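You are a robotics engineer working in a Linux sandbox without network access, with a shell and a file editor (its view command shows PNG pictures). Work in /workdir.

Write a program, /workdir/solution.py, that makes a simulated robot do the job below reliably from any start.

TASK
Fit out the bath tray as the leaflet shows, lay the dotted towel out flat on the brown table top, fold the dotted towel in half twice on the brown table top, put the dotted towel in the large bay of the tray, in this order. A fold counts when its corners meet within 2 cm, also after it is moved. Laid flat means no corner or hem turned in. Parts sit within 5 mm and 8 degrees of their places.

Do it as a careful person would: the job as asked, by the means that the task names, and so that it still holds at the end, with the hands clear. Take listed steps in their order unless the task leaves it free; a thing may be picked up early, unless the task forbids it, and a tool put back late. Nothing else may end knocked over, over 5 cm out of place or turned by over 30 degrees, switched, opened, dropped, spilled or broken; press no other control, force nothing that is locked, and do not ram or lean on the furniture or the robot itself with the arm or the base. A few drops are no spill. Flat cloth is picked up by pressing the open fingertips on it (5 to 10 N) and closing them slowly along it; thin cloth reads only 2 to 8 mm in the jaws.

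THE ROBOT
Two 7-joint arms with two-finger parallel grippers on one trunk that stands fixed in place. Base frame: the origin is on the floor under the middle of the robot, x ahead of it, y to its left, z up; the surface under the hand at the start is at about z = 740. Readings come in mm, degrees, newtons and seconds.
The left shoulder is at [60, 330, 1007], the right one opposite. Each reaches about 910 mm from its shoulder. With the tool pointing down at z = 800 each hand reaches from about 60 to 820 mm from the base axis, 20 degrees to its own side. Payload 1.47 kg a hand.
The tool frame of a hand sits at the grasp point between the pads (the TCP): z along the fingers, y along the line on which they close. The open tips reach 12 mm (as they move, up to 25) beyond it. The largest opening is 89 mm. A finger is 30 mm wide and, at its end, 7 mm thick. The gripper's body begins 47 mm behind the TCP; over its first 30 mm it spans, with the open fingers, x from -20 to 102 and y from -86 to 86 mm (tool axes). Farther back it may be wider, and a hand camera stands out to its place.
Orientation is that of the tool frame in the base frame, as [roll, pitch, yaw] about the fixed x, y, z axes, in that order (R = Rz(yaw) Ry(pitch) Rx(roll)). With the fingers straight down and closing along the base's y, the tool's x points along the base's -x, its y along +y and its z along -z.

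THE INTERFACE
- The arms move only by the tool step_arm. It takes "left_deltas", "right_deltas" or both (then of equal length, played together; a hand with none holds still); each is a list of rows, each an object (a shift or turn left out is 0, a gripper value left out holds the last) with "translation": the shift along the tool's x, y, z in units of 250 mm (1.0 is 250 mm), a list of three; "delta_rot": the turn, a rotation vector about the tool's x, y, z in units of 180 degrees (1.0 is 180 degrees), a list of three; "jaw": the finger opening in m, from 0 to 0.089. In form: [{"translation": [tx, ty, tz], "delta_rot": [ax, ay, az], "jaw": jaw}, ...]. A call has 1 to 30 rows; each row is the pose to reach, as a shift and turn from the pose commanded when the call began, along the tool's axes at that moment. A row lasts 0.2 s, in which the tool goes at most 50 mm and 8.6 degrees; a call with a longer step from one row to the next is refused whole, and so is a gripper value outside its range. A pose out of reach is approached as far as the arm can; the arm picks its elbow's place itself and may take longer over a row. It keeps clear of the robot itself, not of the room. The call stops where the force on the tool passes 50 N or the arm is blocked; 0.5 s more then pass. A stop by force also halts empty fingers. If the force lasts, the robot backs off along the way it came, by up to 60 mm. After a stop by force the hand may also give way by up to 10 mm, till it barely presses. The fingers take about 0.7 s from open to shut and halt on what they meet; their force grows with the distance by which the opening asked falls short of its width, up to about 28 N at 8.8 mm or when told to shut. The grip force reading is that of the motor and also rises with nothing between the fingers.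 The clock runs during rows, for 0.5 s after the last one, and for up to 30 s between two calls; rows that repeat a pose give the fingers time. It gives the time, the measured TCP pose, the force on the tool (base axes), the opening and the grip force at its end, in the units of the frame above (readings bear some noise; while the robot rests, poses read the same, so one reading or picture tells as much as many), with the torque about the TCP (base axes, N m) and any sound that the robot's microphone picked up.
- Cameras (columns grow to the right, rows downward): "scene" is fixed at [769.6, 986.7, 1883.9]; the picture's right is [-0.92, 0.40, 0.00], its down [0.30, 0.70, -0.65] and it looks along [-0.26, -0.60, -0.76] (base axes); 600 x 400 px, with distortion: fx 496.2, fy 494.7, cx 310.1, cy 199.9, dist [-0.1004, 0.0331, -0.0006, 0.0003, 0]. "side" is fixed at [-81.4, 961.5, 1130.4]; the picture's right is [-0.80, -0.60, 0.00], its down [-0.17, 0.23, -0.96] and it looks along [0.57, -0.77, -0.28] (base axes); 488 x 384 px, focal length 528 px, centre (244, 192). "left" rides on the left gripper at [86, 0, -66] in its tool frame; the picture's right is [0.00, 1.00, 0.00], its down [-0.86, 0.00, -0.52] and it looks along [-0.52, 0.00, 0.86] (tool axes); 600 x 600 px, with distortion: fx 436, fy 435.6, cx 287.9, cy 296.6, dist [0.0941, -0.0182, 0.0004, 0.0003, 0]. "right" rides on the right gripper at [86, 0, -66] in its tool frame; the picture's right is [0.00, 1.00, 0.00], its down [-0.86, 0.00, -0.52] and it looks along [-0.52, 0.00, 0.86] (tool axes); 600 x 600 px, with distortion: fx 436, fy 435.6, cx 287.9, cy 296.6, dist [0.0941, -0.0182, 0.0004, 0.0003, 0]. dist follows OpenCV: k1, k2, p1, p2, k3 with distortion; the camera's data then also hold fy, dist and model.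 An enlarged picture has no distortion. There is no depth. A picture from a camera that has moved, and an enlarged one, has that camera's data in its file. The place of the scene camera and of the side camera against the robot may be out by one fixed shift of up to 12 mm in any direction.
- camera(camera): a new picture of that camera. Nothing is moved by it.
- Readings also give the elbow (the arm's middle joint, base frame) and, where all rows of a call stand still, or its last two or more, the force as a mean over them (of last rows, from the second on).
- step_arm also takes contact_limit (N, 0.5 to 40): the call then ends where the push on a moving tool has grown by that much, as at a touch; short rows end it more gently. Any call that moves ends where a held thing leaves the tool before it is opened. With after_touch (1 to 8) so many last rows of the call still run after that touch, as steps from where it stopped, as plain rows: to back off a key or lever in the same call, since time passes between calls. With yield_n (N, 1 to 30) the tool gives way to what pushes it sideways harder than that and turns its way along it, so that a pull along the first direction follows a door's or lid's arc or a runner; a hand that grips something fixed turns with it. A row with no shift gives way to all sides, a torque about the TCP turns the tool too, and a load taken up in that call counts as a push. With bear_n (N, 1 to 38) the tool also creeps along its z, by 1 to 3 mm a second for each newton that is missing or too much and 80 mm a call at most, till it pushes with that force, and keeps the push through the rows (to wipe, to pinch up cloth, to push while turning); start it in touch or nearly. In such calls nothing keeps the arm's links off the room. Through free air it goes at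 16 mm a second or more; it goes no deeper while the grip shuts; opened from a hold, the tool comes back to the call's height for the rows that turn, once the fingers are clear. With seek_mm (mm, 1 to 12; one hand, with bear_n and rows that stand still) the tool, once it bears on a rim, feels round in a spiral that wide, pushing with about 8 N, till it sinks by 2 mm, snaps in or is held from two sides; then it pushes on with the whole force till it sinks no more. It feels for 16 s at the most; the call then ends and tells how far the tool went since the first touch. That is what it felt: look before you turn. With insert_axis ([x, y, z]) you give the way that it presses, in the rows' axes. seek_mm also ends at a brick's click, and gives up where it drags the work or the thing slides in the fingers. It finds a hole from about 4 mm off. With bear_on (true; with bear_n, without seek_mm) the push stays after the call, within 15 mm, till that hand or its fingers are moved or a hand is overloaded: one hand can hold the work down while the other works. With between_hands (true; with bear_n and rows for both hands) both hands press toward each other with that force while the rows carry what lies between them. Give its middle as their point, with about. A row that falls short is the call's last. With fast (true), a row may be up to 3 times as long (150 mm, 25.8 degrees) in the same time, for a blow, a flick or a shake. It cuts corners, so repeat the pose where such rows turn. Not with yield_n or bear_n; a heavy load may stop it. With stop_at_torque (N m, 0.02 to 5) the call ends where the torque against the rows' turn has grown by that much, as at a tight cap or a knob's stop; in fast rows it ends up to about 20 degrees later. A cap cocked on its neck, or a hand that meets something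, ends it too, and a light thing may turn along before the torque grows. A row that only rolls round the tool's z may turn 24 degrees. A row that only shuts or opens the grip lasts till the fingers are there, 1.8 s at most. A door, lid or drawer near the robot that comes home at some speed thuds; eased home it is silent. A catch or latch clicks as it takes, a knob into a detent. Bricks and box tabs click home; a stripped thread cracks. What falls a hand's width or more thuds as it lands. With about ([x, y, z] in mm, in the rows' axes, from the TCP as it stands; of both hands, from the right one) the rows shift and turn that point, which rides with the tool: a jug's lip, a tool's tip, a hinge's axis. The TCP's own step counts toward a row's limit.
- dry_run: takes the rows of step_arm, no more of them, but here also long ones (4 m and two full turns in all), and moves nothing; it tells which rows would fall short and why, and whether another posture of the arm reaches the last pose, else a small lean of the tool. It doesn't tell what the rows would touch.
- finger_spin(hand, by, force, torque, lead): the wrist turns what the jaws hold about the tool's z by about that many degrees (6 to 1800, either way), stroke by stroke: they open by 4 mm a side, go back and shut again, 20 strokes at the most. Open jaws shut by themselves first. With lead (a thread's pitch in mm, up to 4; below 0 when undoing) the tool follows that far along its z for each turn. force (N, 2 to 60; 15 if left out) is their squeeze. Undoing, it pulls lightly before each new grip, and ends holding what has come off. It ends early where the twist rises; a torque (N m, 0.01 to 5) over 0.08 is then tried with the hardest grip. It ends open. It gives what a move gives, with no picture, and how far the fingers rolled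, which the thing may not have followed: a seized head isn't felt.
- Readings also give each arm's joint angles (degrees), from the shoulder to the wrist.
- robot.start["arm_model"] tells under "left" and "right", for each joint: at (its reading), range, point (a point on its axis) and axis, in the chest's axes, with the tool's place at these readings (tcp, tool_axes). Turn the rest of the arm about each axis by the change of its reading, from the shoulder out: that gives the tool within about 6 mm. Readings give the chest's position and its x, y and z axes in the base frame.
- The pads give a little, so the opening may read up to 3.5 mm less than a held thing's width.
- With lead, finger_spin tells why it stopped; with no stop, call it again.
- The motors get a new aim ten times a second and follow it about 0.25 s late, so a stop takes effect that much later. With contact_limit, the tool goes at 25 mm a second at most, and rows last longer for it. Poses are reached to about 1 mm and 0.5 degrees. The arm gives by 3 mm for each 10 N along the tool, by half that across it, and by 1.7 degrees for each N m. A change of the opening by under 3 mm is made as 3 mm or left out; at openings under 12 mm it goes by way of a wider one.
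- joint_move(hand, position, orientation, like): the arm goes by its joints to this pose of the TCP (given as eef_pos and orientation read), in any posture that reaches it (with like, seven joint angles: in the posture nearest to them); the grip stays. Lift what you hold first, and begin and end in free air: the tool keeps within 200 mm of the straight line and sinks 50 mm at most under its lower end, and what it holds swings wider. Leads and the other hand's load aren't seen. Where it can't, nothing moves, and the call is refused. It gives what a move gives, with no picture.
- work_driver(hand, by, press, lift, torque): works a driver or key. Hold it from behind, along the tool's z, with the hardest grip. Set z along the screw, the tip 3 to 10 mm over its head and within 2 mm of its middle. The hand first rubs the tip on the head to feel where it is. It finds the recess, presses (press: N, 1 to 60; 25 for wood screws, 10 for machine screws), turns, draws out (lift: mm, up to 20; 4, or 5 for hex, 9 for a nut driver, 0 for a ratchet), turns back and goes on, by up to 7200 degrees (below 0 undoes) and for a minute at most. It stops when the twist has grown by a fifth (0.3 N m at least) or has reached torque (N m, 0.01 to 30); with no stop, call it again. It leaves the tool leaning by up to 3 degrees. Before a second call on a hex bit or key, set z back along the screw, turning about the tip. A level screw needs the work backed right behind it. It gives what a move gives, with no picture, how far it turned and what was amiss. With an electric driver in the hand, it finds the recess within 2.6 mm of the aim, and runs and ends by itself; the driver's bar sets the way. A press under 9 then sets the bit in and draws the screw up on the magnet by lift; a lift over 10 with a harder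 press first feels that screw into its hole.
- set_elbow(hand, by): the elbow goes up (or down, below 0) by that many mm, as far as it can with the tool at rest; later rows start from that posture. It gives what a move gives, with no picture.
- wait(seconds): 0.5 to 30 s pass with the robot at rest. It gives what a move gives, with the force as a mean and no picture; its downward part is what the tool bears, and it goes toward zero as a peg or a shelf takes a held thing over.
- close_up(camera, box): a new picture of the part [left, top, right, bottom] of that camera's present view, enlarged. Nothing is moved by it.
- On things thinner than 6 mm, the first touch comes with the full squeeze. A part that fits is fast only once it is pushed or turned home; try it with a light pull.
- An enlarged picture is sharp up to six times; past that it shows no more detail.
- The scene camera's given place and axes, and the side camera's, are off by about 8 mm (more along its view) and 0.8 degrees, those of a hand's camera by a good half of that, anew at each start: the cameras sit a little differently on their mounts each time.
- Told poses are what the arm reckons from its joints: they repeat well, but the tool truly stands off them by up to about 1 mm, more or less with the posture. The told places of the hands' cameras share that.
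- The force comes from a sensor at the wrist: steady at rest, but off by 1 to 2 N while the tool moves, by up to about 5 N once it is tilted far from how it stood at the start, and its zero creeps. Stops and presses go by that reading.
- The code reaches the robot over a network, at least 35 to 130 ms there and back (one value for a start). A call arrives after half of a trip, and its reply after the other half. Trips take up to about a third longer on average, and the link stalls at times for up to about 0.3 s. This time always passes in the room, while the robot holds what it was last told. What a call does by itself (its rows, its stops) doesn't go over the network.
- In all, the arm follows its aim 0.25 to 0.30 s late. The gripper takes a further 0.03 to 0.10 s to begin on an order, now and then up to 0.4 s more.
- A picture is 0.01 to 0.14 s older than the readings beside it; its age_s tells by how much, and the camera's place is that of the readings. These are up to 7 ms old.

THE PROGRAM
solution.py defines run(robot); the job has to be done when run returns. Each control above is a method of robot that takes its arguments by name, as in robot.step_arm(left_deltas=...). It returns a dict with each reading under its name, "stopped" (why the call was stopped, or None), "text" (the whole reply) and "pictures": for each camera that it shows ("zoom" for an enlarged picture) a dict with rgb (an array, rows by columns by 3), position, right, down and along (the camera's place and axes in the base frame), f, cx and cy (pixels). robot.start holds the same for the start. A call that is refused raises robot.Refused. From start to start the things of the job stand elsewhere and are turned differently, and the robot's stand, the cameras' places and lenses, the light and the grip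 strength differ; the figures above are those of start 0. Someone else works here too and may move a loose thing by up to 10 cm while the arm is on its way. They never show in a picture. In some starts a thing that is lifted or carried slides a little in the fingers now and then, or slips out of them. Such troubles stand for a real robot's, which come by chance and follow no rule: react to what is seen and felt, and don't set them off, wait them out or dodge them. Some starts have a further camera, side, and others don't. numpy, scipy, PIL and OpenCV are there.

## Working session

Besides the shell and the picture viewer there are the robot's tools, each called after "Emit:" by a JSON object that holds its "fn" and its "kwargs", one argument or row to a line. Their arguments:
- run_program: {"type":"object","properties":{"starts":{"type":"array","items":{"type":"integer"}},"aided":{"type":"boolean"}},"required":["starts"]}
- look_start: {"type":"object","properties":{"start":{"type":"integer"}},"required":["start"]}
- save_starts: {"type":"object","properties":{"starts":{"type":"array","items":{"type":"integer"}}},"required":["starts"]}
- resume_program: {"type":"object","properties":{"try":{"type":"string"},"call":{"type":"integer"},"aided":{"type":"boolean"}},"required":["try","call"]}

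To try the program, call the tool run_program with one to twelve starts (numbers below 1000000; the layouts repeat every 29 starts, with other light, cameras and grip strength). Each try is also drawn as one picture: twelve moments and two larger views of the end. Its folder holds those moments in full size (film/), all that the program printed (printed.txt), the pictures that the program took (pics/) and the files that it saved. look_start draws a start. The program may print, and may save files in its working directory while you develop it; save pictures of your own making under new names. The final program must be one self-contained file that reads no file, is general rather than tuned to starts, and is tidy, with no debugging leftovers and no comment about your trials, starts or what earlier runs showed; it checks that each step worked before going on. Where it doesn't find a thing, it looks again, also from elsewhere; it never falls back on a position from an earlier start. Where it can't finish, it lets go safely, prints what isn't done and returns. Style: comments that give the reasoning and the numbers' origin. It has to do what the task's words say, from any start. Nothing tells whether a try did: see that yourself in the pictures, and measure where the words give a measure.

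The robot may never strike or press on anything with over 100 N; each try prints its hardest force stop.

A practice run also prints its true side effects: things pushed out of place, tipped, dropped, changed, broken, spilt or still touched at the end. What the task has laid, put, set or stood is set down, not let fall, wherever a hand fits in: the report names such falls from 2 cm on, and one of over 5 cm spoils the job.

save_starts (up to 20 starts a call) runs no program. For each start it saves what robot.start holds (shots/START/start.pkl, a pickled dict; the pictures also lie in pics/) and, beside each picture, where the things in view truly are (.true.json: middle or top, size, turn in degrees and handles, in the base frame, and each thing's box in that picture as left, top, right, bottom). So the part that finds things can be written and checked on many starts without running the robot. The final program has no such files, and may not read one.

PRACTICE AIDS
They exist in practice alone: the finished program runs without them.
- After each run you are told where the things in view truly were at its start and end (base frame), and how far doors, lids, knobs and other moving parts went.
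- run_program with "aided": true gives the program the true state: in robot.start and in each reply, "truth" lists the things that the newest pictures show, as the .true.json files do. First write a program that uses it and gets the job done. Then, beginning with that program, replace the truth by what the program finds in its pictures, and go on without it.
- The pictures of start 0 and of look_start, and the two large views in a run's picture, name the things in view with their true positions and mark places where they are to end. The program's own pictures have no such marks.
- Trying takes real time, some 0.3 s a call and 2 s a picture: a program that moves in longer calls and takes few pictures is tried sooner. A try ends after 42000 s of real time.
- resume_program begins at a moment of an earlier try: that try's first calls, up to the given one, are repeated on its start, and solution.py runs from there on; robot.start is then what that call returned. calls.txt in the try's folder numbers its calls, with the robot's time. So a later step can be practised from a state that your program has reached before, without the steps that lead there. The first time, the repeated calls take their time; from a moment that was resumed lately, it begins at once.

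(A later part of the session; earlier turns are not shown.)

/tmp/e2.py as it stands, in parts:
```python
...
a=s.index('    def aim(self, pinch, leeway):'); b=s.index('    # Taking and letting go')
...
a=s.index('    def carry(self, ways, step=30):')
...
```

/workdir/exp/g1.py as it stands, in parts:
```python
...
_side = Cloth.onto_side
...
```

Emit:
{"fn": "resume_program", "kwargs": {
  "try": "038_start240",
  "call": 310,
  "aided": true
}}

```text
start 240: the program ran to its end; ended at 805 s after 81 calls; force stops 0; side effects: tenugui is still touched; picture: runs/041_start240/film.png
truly, at the start (base frame, mm): bottle stand middle [499.0, 284.0, 765.0], turned 146.0 degrees; small shampoo bottle middle [674.0, 412.0, 785.0], turned 40.0 degrees; small conditioner bottle middle [461.0, 438.0, 785.0], turned 30.0 degrees; small body wash bottle middle [487.0, 169.0, 785.0], turned 22.0 degrees; blue soap dish middle [714.0, 187.0, 765.0], turned 42.0 degrees; yuzu soap middle [810.0, 355.0, 753.0], turned 67.0 degrees; dotted towel middle [611.0, 74.0, 760.0], its own corners [[627.0, 72.0, 741.0], [716.0, 4.0, 750.0], [524.0, 58.0, 756.0], [457.0, 75.0, 741.0]], 23% lying open; brown table top top [740.0, 0.0, 740.0], turned -90.0 degrees; large bay of the tray top [575.0, -330.0, 746.0], turned -90.0 degrees; cypress bath tray middle [575.0, -300.0, 761.0], turned -90.0 degrees
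truly, at the end (base frame, mm): bottle stand middle [622.0, -195.0, 771.0], turned -90.0 degrees; small shampoo bottle middle [670.0, -194.0, 791.0], turned 23.0 degrees; small conditioner bottle middle [622.0, -194.0, 791.0], turned 15.0 degrees; small body wash bottle middle [574.0, -194.0, 791.0], turned -11.0 degrees; blue soap dish middle [495.0, -193.0, 771.0], turned -91.0 degrees; yuzu soap middle [494.0, -194.0, 801.0], turned 88.0 degrees; dotted towel middle [468.0, 79.0, 746.0], its own corners [[393.0, 142.0, 781.0], [379.0, 131.0, 787.0], [378.0, 147.0, 743.0], [390.0, 154.0, 741.0]], 26% lying open; brown table top top [740.0, 0.0, 740.0], turned -90.0 degrees; large bay of the tray top [573.0, -332.0, 746.0], turned -91.0 degrees
EXC
```

```bash
cd /workdir; cut -c1-260 runs/041_start240/log.txt | sed 's/ q\[[^]]*\]//g' | grep -v "look \|camer\|close" | cut -c1-235 | head -90; ls runs/041_start240/*.png
```

```text
[0 0s 1038r] ROOM [742.3,-56.9] [27.0,100.0]
[0 0s 1038r] > smooth
[1 672s 1039r]   . step_ l1 [483.0,102.2,1159.8,180.1,20.9,0.0] F[-0.4,0.0,-0.1] w88.9 g0
[2 672s 1041r] TOP view0 area 1.021 [[727,-100,747],[414,-101,755],[401,301,741],[720,310,750]] open 0.99 top 755.0  frame [[410,-105],[398,303],[729,-101],[723,314]] sides [319,324,408,415] blunt [1,3,1,2] tips [<C- 410,-107 a49 s1.00
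[2 672s 1041r] > fold [<pt 410,-105 a46 s1.00 f1.0>,<pt 398,303 a-44 s1.00 f1.0>]
[2 672s 1041r] > take_by_faces [<pt 410,-105 a46 s1.00 f1.0>,<pt 398,303 a-44 s1.00 f1.0>] [right:S[<pt 365,-76 a45 s1.00 f1.0>,-1] l45 b24,left:S[<pt 365,332 a-45 s1.00 f1.0>,-1] l45 b24]
[2 672s 1041r] > slide {right:<pt 457,-56 a45 s1.00 f1.0>,left:<pt 445,257 a-45 s1.00 f1.0>} {right:[[-46.7,31.0]],left:[[-35.4,31.5]]} 741.9 0
[3 676s 1043r]   . step_ l12 [379.3,590.6,1019.8,247.5,-0.2,-0.2] F[-0.3,-0.1,-0.2] w88.9 g0
[4 679s 1046r]   . step_ r10 [455.8,-57.4,825.6,-225.0,0.0,0.3] F[0.3,-0.1,0.1] w0.0 g20
[5 680s 1048r]   . step_ r1 [456.6,-55.3,781.8,-225.1,-0.1,0.1] F[0.6,-0.3,0.0] w0.0 g21
[6 682s 1052r]   . step_ r6 [457.3,-56.6,765.9,-225.1,-0.0,-0.3] F[0.3,0.1,1.2] w0.0 g20
[6 682s 1052r]   . stopped: stopped in row 6 (right hand): the force on the tool changed by as much as was asked; the 
[7 686s 1064r]   . step_ l9 [445.4,258.8,824.0,225.0,0.1,-0.1] F[-0.2,-0.1,-0.2] w0.0 g19
[8 686s 1067r]   . step_ l1 [445.6,257.0,782.6,225.0,0.0,-0.1] F[-0.1,0.0,0.0] w0.0 g19
[9 688s 1074r]   . step_ l6 [445.4,257.9,765.7,225.0,-0.2,0.4] F[-0.3,0.2,0.8] w0.0 g19
[9 688s 1074r]   . stopped: stopped in row 6 (left hand): the force on the tool changed by as much as was asked; the c
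[10 692s 1088r]   . step_ l12 [409.8,288.0,779.4,225.0,0.1,-0.1] F[-0.4,0.0,-0.1] w0.0 g19 r12 [410.0,-25.6,780.5,-225.1,-0.0,-0.3] F[0.4,0.1,0.3] w0.0 g20
[11 693s 1091r]   . step_ l2 [409.8,289.1,855.1,225.0,0.1,-0.1] F[-0.1,0.2,-0.5] w0.0 g19 r2 [408.9,-26.0,854.8,-225.0,0.1,0.4] F[0.5,-0.1,-0.2] w0.0 g21
[12 700s 1097r]   . step_ r30 [377.0,-65.0,850.0,-44.9,31.7,31.7] F[1.1,-0.1,1.5] w88.5 g0
[13 700s 1098r]   side [365.3,-72.7] [0.0,3.3] [[681,-80,747],[365,-66,726],[371,333,730],[689,326,750]]
[14 703s 1099r]   . step_ l6 [375.8,321.6,849.7,225.0,31.9,-31.9] F[0.0,0.3,0.0] w88.9 g0
[15 703s 1100r]   side [365.3,335.3] [0.0,3.2] [[681,-80,747],[365,-66,726],[371,333,730],[689,326,750]]
[16 706s 1105r]   . step_ l15 [398.4,302.6,788.1,224.9,31.8,-31.8] F[-0.3,0.0,0.0] w88.9 g0 r15 [397.7,-39.8,788.3,-45.0,31.7,31.7] F[0.9,0.3,1.4] w88.9 g0
[17 710s 1117r]   . step_ l16 [370.2,330.5,764.8,224.9,31.6,-32.0] F[0.3,0.2,0.4] w2.1 g19 r16 [370.9,-67.7,764.6,-45.0,32.1,32.0] F[0.9,-0.3,1.6] w1.8 g25
[17 710s 1117r] > take
[18 710s 1119r] PEEK held [[681,-80,747],[375,-66,760],[372,326,761],[689,326,750]] {right:[383,-56,743],left:[382,318,743]}
[21 717s 1153r]   . step_ l30 [623.6,347.1,912.9,288.8,9.6,-29.1] F[-0.1,-0.1,0.0] w2.1 g19 r30 [623.4,-50.3,911.9,-108.0,9.4,29.3] F[1.3,-0.5,0.7] w1.8 g25
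[22 720s 1166r]   . step_ l10 [516.9,346.0,892.0,243.1,-13.0,-25.4] F[0.0,-0.3,-0.7] w2.1 g19 r10 [517.7,-49.6,892.2,-63.5,-12.9,25.3] F[1.0,-0.2,0.1] w1.8 g25
[23 720s 1167r]   stray [2.2,2.2] mate [417.5,-53.7] [[419,-51,741],[517,-49,887],[516,344,889],[429,358,741]]
[24 720s 1168r]   stray [8.2,7.6] mate [423.5,359.7] [[419,-51,741],[518,-49,887],[516,344,889],[429,358,741]]
[25 721s 1176r]   . step_ l4 [469.3,352.0,848.6,232.9,0.0,-21.4] F[-0.4,-0.1,-0.3] w2.1 g19 r4 [462.7,-46.0,848.5,-52.6,-0.0,22.1] F[0.9,0.4,0.6] w1.8 g25
[26 721s 1177r]   stray [-0.2,0.4] mate [417.3,-53.3] [[419,-51,741],[464,-45,843],[469,350,845],[429,358,741]]
[27 721s 1178r]   stray [0.4,-0.2] mate [423.9,359.5] [[419,-51,741],[464,-45,843],[469,350,845],[429,358,741]]
[28 724s 1189r]   . step_ l4 [439.8,353.7,803.3,228.4,18.3,-27.2] F[-0.1,0.2,-0.1] w2.1 g19 r4 [433.9,-46.7,803.9,-48.5,17.9,26.3] F[0.8,0.1,1.0] w1.8 g25
[29 724s 1190r]   stray [-0.5,3.4] mate [416.8,-49.9] [[419,-51,741],[436,-46,800],[440,351,800],[429,358,741]]
[30 724s 1192r]   stray [1.6,0.4] mate [425.5,359.9] [[419,-51,741],[436,-46,800],[440,351,800],[429,358,741]]
[31 725s 1199r]   . step_ l3 [431.0,355.1,769.6,224.7,31.5,-31.8] F[-0.3,0.0,0.4] w2.1 g19 r3 [421.7,-46.3,770.6,-45.3,32.0,32.0] F[1.0,-0.2,1.6] w1.8 g25
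[32 725s 1200r] PEEK laid [[419,-51,741],[425,-45,767],[432,352,767],[430,358,741]] {right:[434,-34,749],left:[443,343,747]}
[34 725s 1201r] > withdraw {right:[-0.7,-0.7],left:[-0.7,0.7]}
[35 726s 1206r]   . step_ l1 [430.7,354.4,770.0,224.7,31.6,-31.9] F[-0.2,-0.1,0.0] w11.9 g0 r1 [422.0,-44.7,770.1,-44.7,31.8,32.4] F[1.0,-0.1,1.7] w11.5 g0
[36 728s 1212r]   . step_ l5 [422.9,362.0,780.2,224.6,31.8,-31.9] F[0.1,0.1,-0.1] w43.8 g0 r5 [414.4,-52.0,780.6,-45.0,32.1,32.4] F[1.3,0.2,1.7] w43.8 g0
[37 729s 1215r]   . step_ l5 [411.2,373.7,888.3,224.8,31.4,-31.6] F[-0.3,0.0,0.3] w43.8 g0 r5 [401.5,-63.8,887.4,-44.3,31.6,32.4] F[1.1,-0.4,1.8] w43.8 g0
[38 729s 1216r] PEEK let [[410,-55,741],[399,-50,745],[409,360,742],[419,364,741]] {}
[40 729s 1217r] > fold_again
[41 733s 1219r]   . step_ r14 [378.9,-440.6,1021.6,-101.4,0.1,-0.0] F[0.5,-0.1,0.3] w88.9 g0
[42 734s 1220r]   . joint r0 [379.3,-440.7,1022.1,-101.2,-0.0,-0.1] F[0.2,0.2,0.3] w88.9 g0
[43 737s 1222r]   . step_ l11 [418.0,147.8,1081.3,180.1,21.0,0.1] F[-0.1,-0.1,0.2] w88.9 g0
[44 737s 1223r]   tops [<C- 398,-51 a45 s1.00 f1.0>,<C+ 408,360 a-45 s1.00 f1.0>]
[44 737s 1224r] TOP view12 area 0.526 [[410,-55,741],[399,-50,745],[409,360,742],[419,364,741]] open 0.52 top 758.0  frame [[398,-52],[411,363],[558,-57],[568,358]] sides [160,158,416,415] blunt [2,3,1,1] tips [<C- 398,-51 a45 s1.00 f1
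[44 737s 1224r] > take_by_faces [<pt 398,-52 a45 s1.00 f1.0>] [right:S[<pt 365,-52 a45 s1.00 f1.0>,1] l45 b24,left:[<pt 503,-52 a90 s1.00 f1.0>,1] 54] 743.8
[44 737s 1224r] > slide {right:<pt 445,-5 a45 s1.00 f1.0>} {right:[[-35.7,0.0]]} 743.8 0
[45 739s 1225r]   . set_e l0 [417.7,147.8,1080.8,180.1,21.1,0.0] F[-0.3,0.0,-0.2] w88.9 g0
[46 743s 1227r]   . step_ l12 [381.6,589.1,1020.4,246.1,0.0,-0.0] F[-0.3,-0.1,-0.5] w88.9 g0
[47 746s 1230r]   . step_ r11 [447.6,-5.4,827.6,-45.1,0.2,-0.2] F[0.0,0.1,0.2] w0.0 g20
[48 748s 1231r]   . step_ r1 [444.9,-4.4,783.3,-45.1,0.0,0.3] F[0.1,-0.4,0.1] w0.0 g20
[49 750s 1235r]   . step_ r6 [445.2,-4.4,766.8,-45.1,-0.1,0.4] F[0.4,0.1,1.5] w0.0 g20
[49 750s 1235r]   . stopped: stopped in row 6 (right hand): the force on the tool changed by as much as was asked; the 
[50 752s 1244r]   . step_ r9 [409.3,-5.7,781.1,-45.1,-0.1,-0.2] F[0.4,0.2,0.2] w0.0 g20
[51 753s 1245r]   . step_ r2 [408.8,-5.5,855.5,-45.0,0.2,-0.1] F[0.5,-0.1,0.1] w0.0 g20
[52 760s 1250r]   . step_ r30 [376.1,-40.6,850.5,-224.8,31.7,32.0] F[1.3,-0.1,2.0] w88.5 g0
[53 760s 1251r]   side [365.3,-50.0] [0.0,2.1] [[375,-53,730],[362,-47,732],[413,358,742],[423,361,741]]
[54 764s 1256r]   . step_ r15 [398.0,-17.4,788.2,-225.2,31.9,31.8] F[1.1,0.0,1.6] w88.9 g0
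[55 768s 1271r]   . step_ r16 [371.3,-44.9,766.1,-224.8,32.0,31.9] F[1.9,0.9,4.6] w2.8 g22
[55 768s 1271r] > take left:[<pt 503,-52 a90 s1.00 f1.0>,1] 54
[56 772s 1296r]   . step_ l15 [503.9,-35.8,903.4,180.1,0.1,0.0] F[-0.1,-0.3,-0.4] w88.9 g0
[57 772s 1298r]   side [503.3,-69.8] [0.0,-17.7] [[376,-46,763],[363,-42,770],[413,358,742],[424,361,741]]
[58 774s 1313r]   . step_ l3 [501.9,-51.4,785.2,179.8,-0.1,0.1] F[-0.4,-0.3,-0.2] w53.9 g0
[59 776s 1327r]   . step_ l7 [502.8,-51.6,771.6,179.8,-0.1,0.2] F[-0.6,-0.3,0.0] w53.9 g0
[59 776s 1327r]   . stopped: stopped in row 6 (left hand): the force on the tool changed by as much as was asked; the c
[60 776s 1335r]   . step_ l2 [504.1,-55.4,773.2,180.2,0.1,7.8] F[-0.2,-0.1,-0.3] w53.9 g0
[61 778s 1345r]   . step_ l3 [502.3,-56.6,766.4,180.1,-0.0,7.9] F[-1.1,-0.6,0.7] w53.9 g0
[61 778s 1345r]   . stopped: stopped in row 3 (left hand): the force on the tool changed by as much as was asked; the c
[62 782s 1383r]   . step_ l14 [504.2,-34.0,767.4,179.9,-0.3,21.4] F[-0.9,-0.1,0.4] w3.1 g25
[63 783s 1395r]   . step_ l3 [501.9,-14.2,787.7,179.7,0.1,0.2] F[-2.6,-1.3,-0.4] w3.1 g25
[63 783s 1395r] PINCHED {left:3.1}
[64 783s 1397r] PEEK held [[377,-45,763],[364,-41,771],[417,350,742],[428,353,741]] {right:[384,-32,745],left:[502,-14,763]}
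[67 789s 1450r]   . step_ l23 [553.7,38.5,904.9,180.4,0.3,-31.4] F[-2.6,0.5,0.5] w3.1 g25 r23 [425.8,28.3,932.1,-153.7,19.0,21.2] F[3.6,-0.5,0.7] w2.8 g23
[68 789s 1451r]   stray [-32.0,-11.0] mate [383.3,151.9] [[432,32,931],[416,24,932],[381,146,742],[391,151,741]]
[69 791s 1467r]   . step_ l5 [519.8,84.3,858.9,179.7,-0.4,-36.1] F[-4.5,1.6,0.5] w3.1 g25 r5 [396.5,85.7,880.7,-140.7,9.9,14.1] F[4.8,-1.2,0.3] w2.8 g23
[70 791s 1468r]   stray [-6.2,-0.2] mate [377.1,151.7] [[402,90,878],[388,79,881],[381,146,742],[391,151,741]]
[71 792s 1479r]   . step_ l5 [516.2,124.4,773.7,179.6,-0.5,-36.9] F[-3.2,5.2,-0.8] w3.1 g25 r5 [395.6,127.0,798.0,-135.5,2.8,8.6] F[3.4,-5.5,3.4] w2.8 g23
[71 792s 1479r] > withdraw {left:[0.0,1.0]}
[72 794s 1490r]   . step_ l1 [514.9,126.4,773.2,179.1,-1.3,-37.2] F[-0.6,0.3,0.3] w11.9 g0
[73 796s 1500r]   . step_ l5 [516.5,133.0,783.2,180.1,0.1,-36.6] F[2.5,1.4,-3.5] w43.8 g0
[74 798s 1510r]   . step_ l6 [514.7,152.1,891.8,179.5,-0.9,-36.6] F[-0.1,-0.1,0.0] w44.1 g0
[75 798s 1511r] PEEK let [[395,133,791],[382,121,796],[378,147,742],[390,154,741]] {right:[391,132,769]}
[78 802s 1541r]   . step_ l17 [382.2,591.0,1020.8,239.8,-0.1,0.1] F[-0.4,-0.4,-0.3] w88.9 g0
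[79 804s 1552r]   . joint l0 [382.3,591.1,1020.7,239.8,0.2,-0.1] F[-0.1,-0.3,-0.1] w88.9 g0
[80 804s 1553r]   stray [3.4,2.8] mate [380.5,154.5] [[395,133,791],[382,121,796],[378,147,742],[390,154,741]]
[81 805s 1564r]   . step_ r7 [387.7,138.0,784.9,-135.0,15.2,-9.9] F[0.1,0.1,0.7] w2.8 g23
runs/041_start240/film.png
runs/041_start240/z_18held_side.png
runs/041_start240/z_32laid_side.png
runs/041_start240/z_38let_side.png
runs/041_start240/z_64held_side.png
runs/041_start240/z_75let_side.png
```

```bash
cd /workdir; tail -12 runs/041_start240/log.txt | cut -c1-200; python3 - <<'EOF'
import cv2,numpy as np,glob
fs=['18held','32laid','38let','64held','75let']
ims=[cv2.resize(cv2.imread(f'/workdir/runs/041_start240/z_{f}_side.png'),(520,520)) for f in fs]
ims.append(ims[0]*0)
cv2.imwrite('/tmp/v/a.png',np.vstack([np.hstack(ims[:3]),np.hstack(ims[3:])]))
EOF
```

```text
                ^^^^^^^^^^^^^^^^^^^^^^^^^^^^^^^^^^^^^^^^
  File "solution.py", line 2769, in carry
    _carry(self, ways, step)
    ~~~~~~^^^^^^^^^^^^^^^^^^
  File "solution.py", line 2048, in carry
    self.cell.move(ways, step=step)
    ~~~~~~~~~~~~~~^^^^^^^^^^^^^^^^^
  File "solution.py", line 215, in move
    raise Trouble(f'the {hand} hand fell short')
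<run_path>.Trouble: the right hand fell short

[81 805s 1564r] END
```

View /tmp/v/a.png

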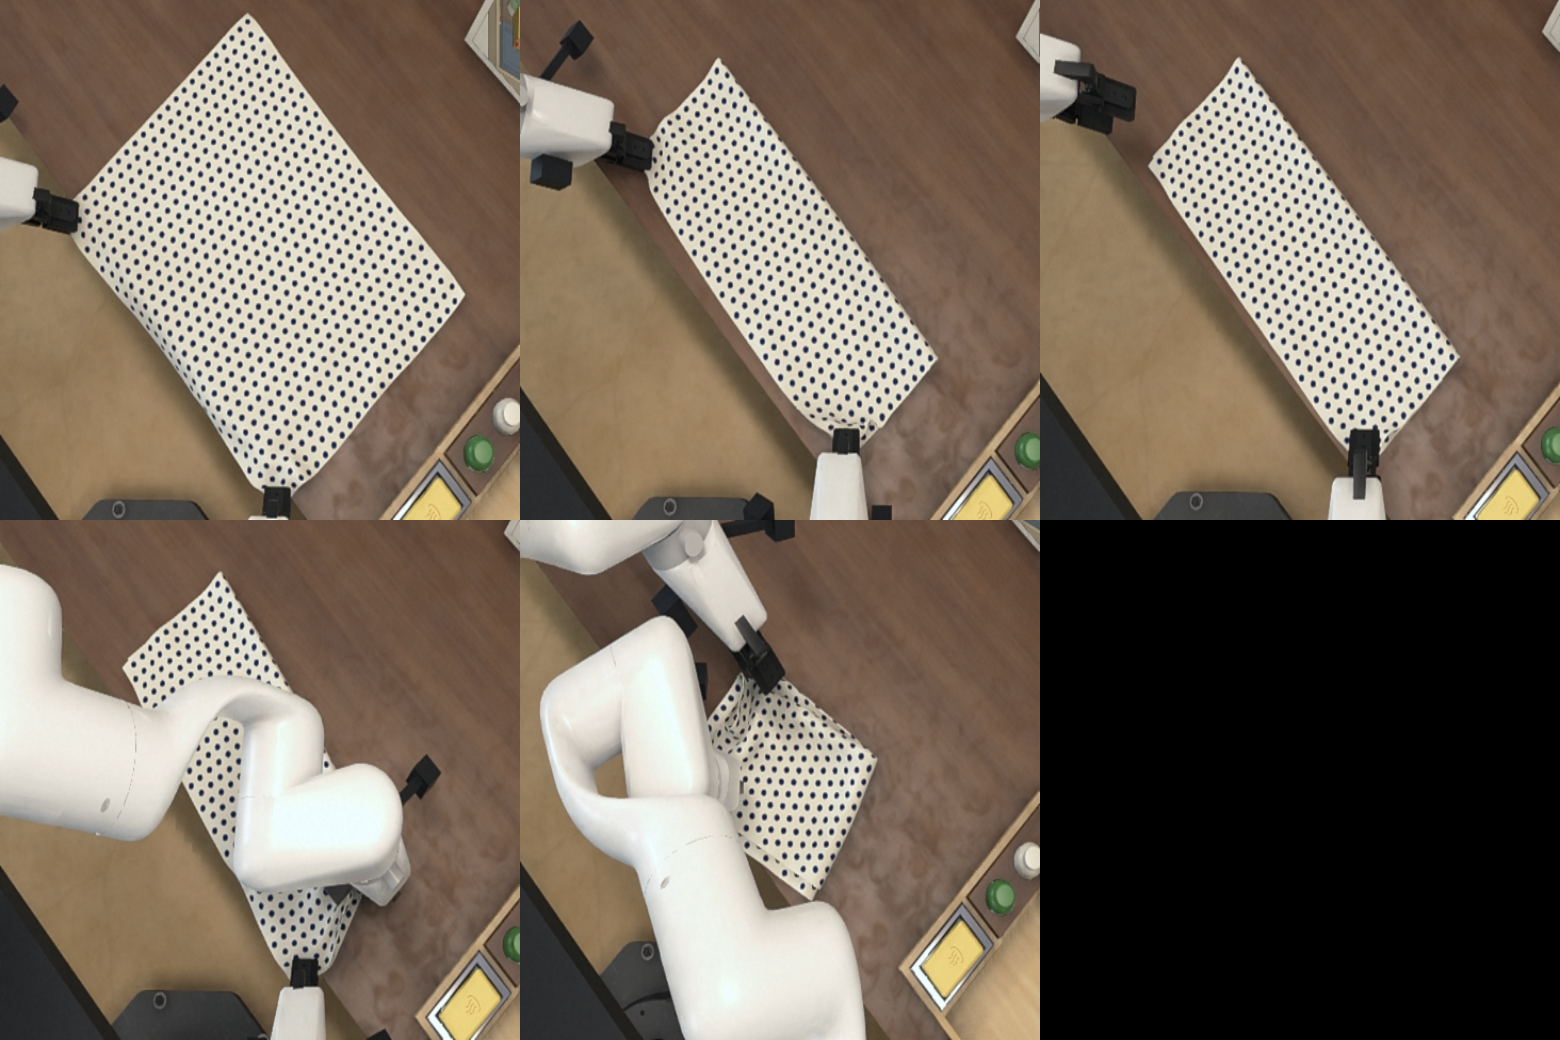

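```bash
cd /workdir
grep -E "^\[(69|71|78|79|81) " runs/041_start240/log.txt | grep " \. " | sed 's/.*\(r[0-9]* \[\)/\1/' | cut -c1-150; grep -E "^\[(29|30|32|38|68|70|75|80) " runs/041_start240/log.txt | grep look; cat tools/vs.py | head -20
```

```text
r5 [396.5,85.7,880.7,-140.7,9.9,14.1] F[4.8,-1.2,0.3] w2.8 g23 q[28,35,36,88,153,-47,-148]
r5 [395.6,127.0,798.0,-135.5,2.8,8.6] F[3.4,-5.5,3.4] w2.8 g23 q[34,58,40,67,144,-58,-151]
[78 802s 1541r]   . step_ l17 [382.2,591.0,1020.8,239.8,-0.1,0.1] F[-0.4,-0.4,-0.3] w88.9 g0 q[-78,-15,35,121,9,72,13]
[79 804s 1552r]   . joint l0 [382.3,591.1,1020.7,239.8,0.2,-0.1] F[-0.1,-0.3,-0.1] w88.9 g0 q[-38,-12,-1,121,0,71,21]
r7 [387.7,138.0,784.9,-135.0,15.2,-9.9] F[0.1,0.1,0.7] w2.8 g23 q[58,80,32,25,130,-84,-151]
[29 724s 1190r]   look right view8
[30 724s 1192r]   look left view9
[32 725s 1200r]   look right view10
[38 729s 1216r]   look right view11
[68 789s 1451r]   look right view16
[70 791s 1468r]   look right view17
[75 798s 1511r]   look right view18
[80 804s 1553r]   look right view19
#!/usr/bin/env python3
"""vs.py cols w run n n n [run n n ...] : raw hand views"""
exec(open('/workdir/tools/vload.py').read())
os.system("rm -f /tmp/v/a.png"); ims=[]; a,b=(int(k) for k in os.environ.get('CROP','60,500').split(','))
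for t in sys.argv[3:]:
    if 'start' in t: d=t; continue
    v=view_of(d,int(t)); im=v.rgb.astype(np.uint8)[a:b,300-(b-a)//2:300+(b-a)//2].copy(); cv2.putText(im,f'{d[9:]} v{t} {v.s["hand"][0]}',(5,20),0,.6,(0,255,0),2); ims.append(im)
tile(ims,int(sys.argv[1]),'/tmp/v/a.png',int(sys.argv[2]))
```

```bash
cd /workdir; grep " \. " runs/041_start240/log.txt | grep -oE "^\[[0-9]+|r[0-9]+ \[[^]]*\]|q\[[^]]*\] ?$|l[0-9]+ \[[^]]*\]" | paste -sd' ' | sed 's/ \[\([0-9]*\) /\n\1 /g' | grep -E " r[0-9]" | sed 's/l[0-9]* \[[^]]*\] //' | awk 'NR%1==0' | cut -c1-110 | sed -n '6,32p'; grep -E "^\[(14|16|21|22|31) " runs/041_start240/log.txt | grep -oE "l[0-9]+ \[[^]]*\]|g[0-9]+ q\[[^]]*\] r" | paste - - | cut -c1-110; CROP=0,600 python3 tools/vs.py 4 390 041_start240 8 9 10 11 16 17 18 19
```

```text
12 r30 [377.0,-65.0,850.0,-44.9,31.7,31.7] q[61,2,-29,170,-16,-37,-86]
16 r15 [397.7,-39.8,788.3,-45.0,31.7,31.7] q[58,25,-24,160,-17,-50,-78]
17 r16 [370.9,-67.7,764.6,-45.0,32.1,32.0] q[57,32,-23,164,-15,-62,-79]
20 [21 r30 [623.4,-50.3,911.9,-108.0,9.4,29.3] q[28,57,-33,50,-121,-70,102]
22 r10 [517.7,-49.6,892.2,-63.5,-12.9,25.3] q[29,55,-26,58,-131,-83,64]
25 r4 [462.7,-46.0,848.5,-52.6,-0.0,22.1] q[39,33,-24,98,-135,-52,44]
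28 r4 [433.9,-46.7,803.9,-48.5,17.9,26.3] q[55,22,-38,139,-81,-30,-22]
31 r3 [421.7,-46.3,770.6,-45.3,32.0,32.0] q[70,38,-41,154,-28,-57,-63]
34 [35 r1 [422.0,-44.7,770.1,-44.7,31.8,32.4] q[69,38,-41,154,-28,-58,-63]
36 r5 [414.4,-52.0,780.6,-45.0,32.1,32.4] q[70,35,-42,156,-29,-57,-64]
37 r5 [401.5,-63.8,887.4,-44.3,31.6,32.4] q[80,-10,-49,167,-12,-24,-94]
40 [41 r14 [378.9,-440.6,1021.6,-101.4,0.1,-0.0] q[14,-32,-27,134,-14,75,-84]
42 r0 [379.3,-440.7,1022.1,-101.2,-0.0,-0.1] q[5,-29,-19,134,-10,74,-88]
47 r11 [447.6,-5.4,827.6,-45.1,0.2,-0.2] q[34,18,6,119,-3,43,-93]
48 r1 [444.9,-4.4,783.3,-45.1,0.0,0.3] q[34,23,7,121,-4,37,-92]
49 r6 [445.2,-4.4,766.8,-45.1,-0.1,0.4] q[34,25,7,121,-4,34,-92]
49 [50 r9 [409.3,-5.7,781.1,-45.1,-0.1,-0.2] q[35,19,8,127,-5,35,-89]
51 r2 [408.8,-5.5,855.5,-45.0,0.2,-0.1] q[34,10,9,125,-2,46,-90]
52 r30 [376.1,-40.6,850.5,-224.8,31.7,32.0] q[55,-3,-12,146,171,8,-83]
54 r15 [398.0,-17.4,788.2,-225.2,31.9,31.8] q[54,12,-10,141,172,18,-82]
55 r16 [371.3,-44.9,766.1,-224.8,32.0,31.9] q[54,11,-11,148,173,24,-84]
66 [67 r23 [425.8,28.3,932.1,-153.7,19.0,21.2] q[30,15,15,104,176,-34,-159]
69 r5 [396.5,85.7,880.7,-140.7,9.9,14.1] q[28,35,36,88,153,-47,-148]
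71 r5 [395.6,127.0,798.0,-135.5,2.8,8.6] q[34,58,40,67,144,-58,-151]
81 r7 [387.7,138.0,784.9,-135.0,15.2,-9.9] q[58,80,32,25,130,-84,-151]
l6 [375.8,321.6,849.7,225.0,31.9,-31.9]	l15 [398.4,302.6,788.1,224.9,31.8,-31.8]
g0 q[14,-4,-24,163,103,35,-62] r	l30 [623.6,347.1,912.9,288.8,9.6,-29.1]
g19 q[-8,19,-5,106,39,58,75] r	l10 [516.9,346.0,892.0,243.1,-13.0,-25.4]
g19 q[-10,16,-2,110,23,75,40] r	l3 [431.0,355.1,769.6,224.7,31.5,-31.8]
g19 q[-15,7,-4,154,95,40,-63] r	
```

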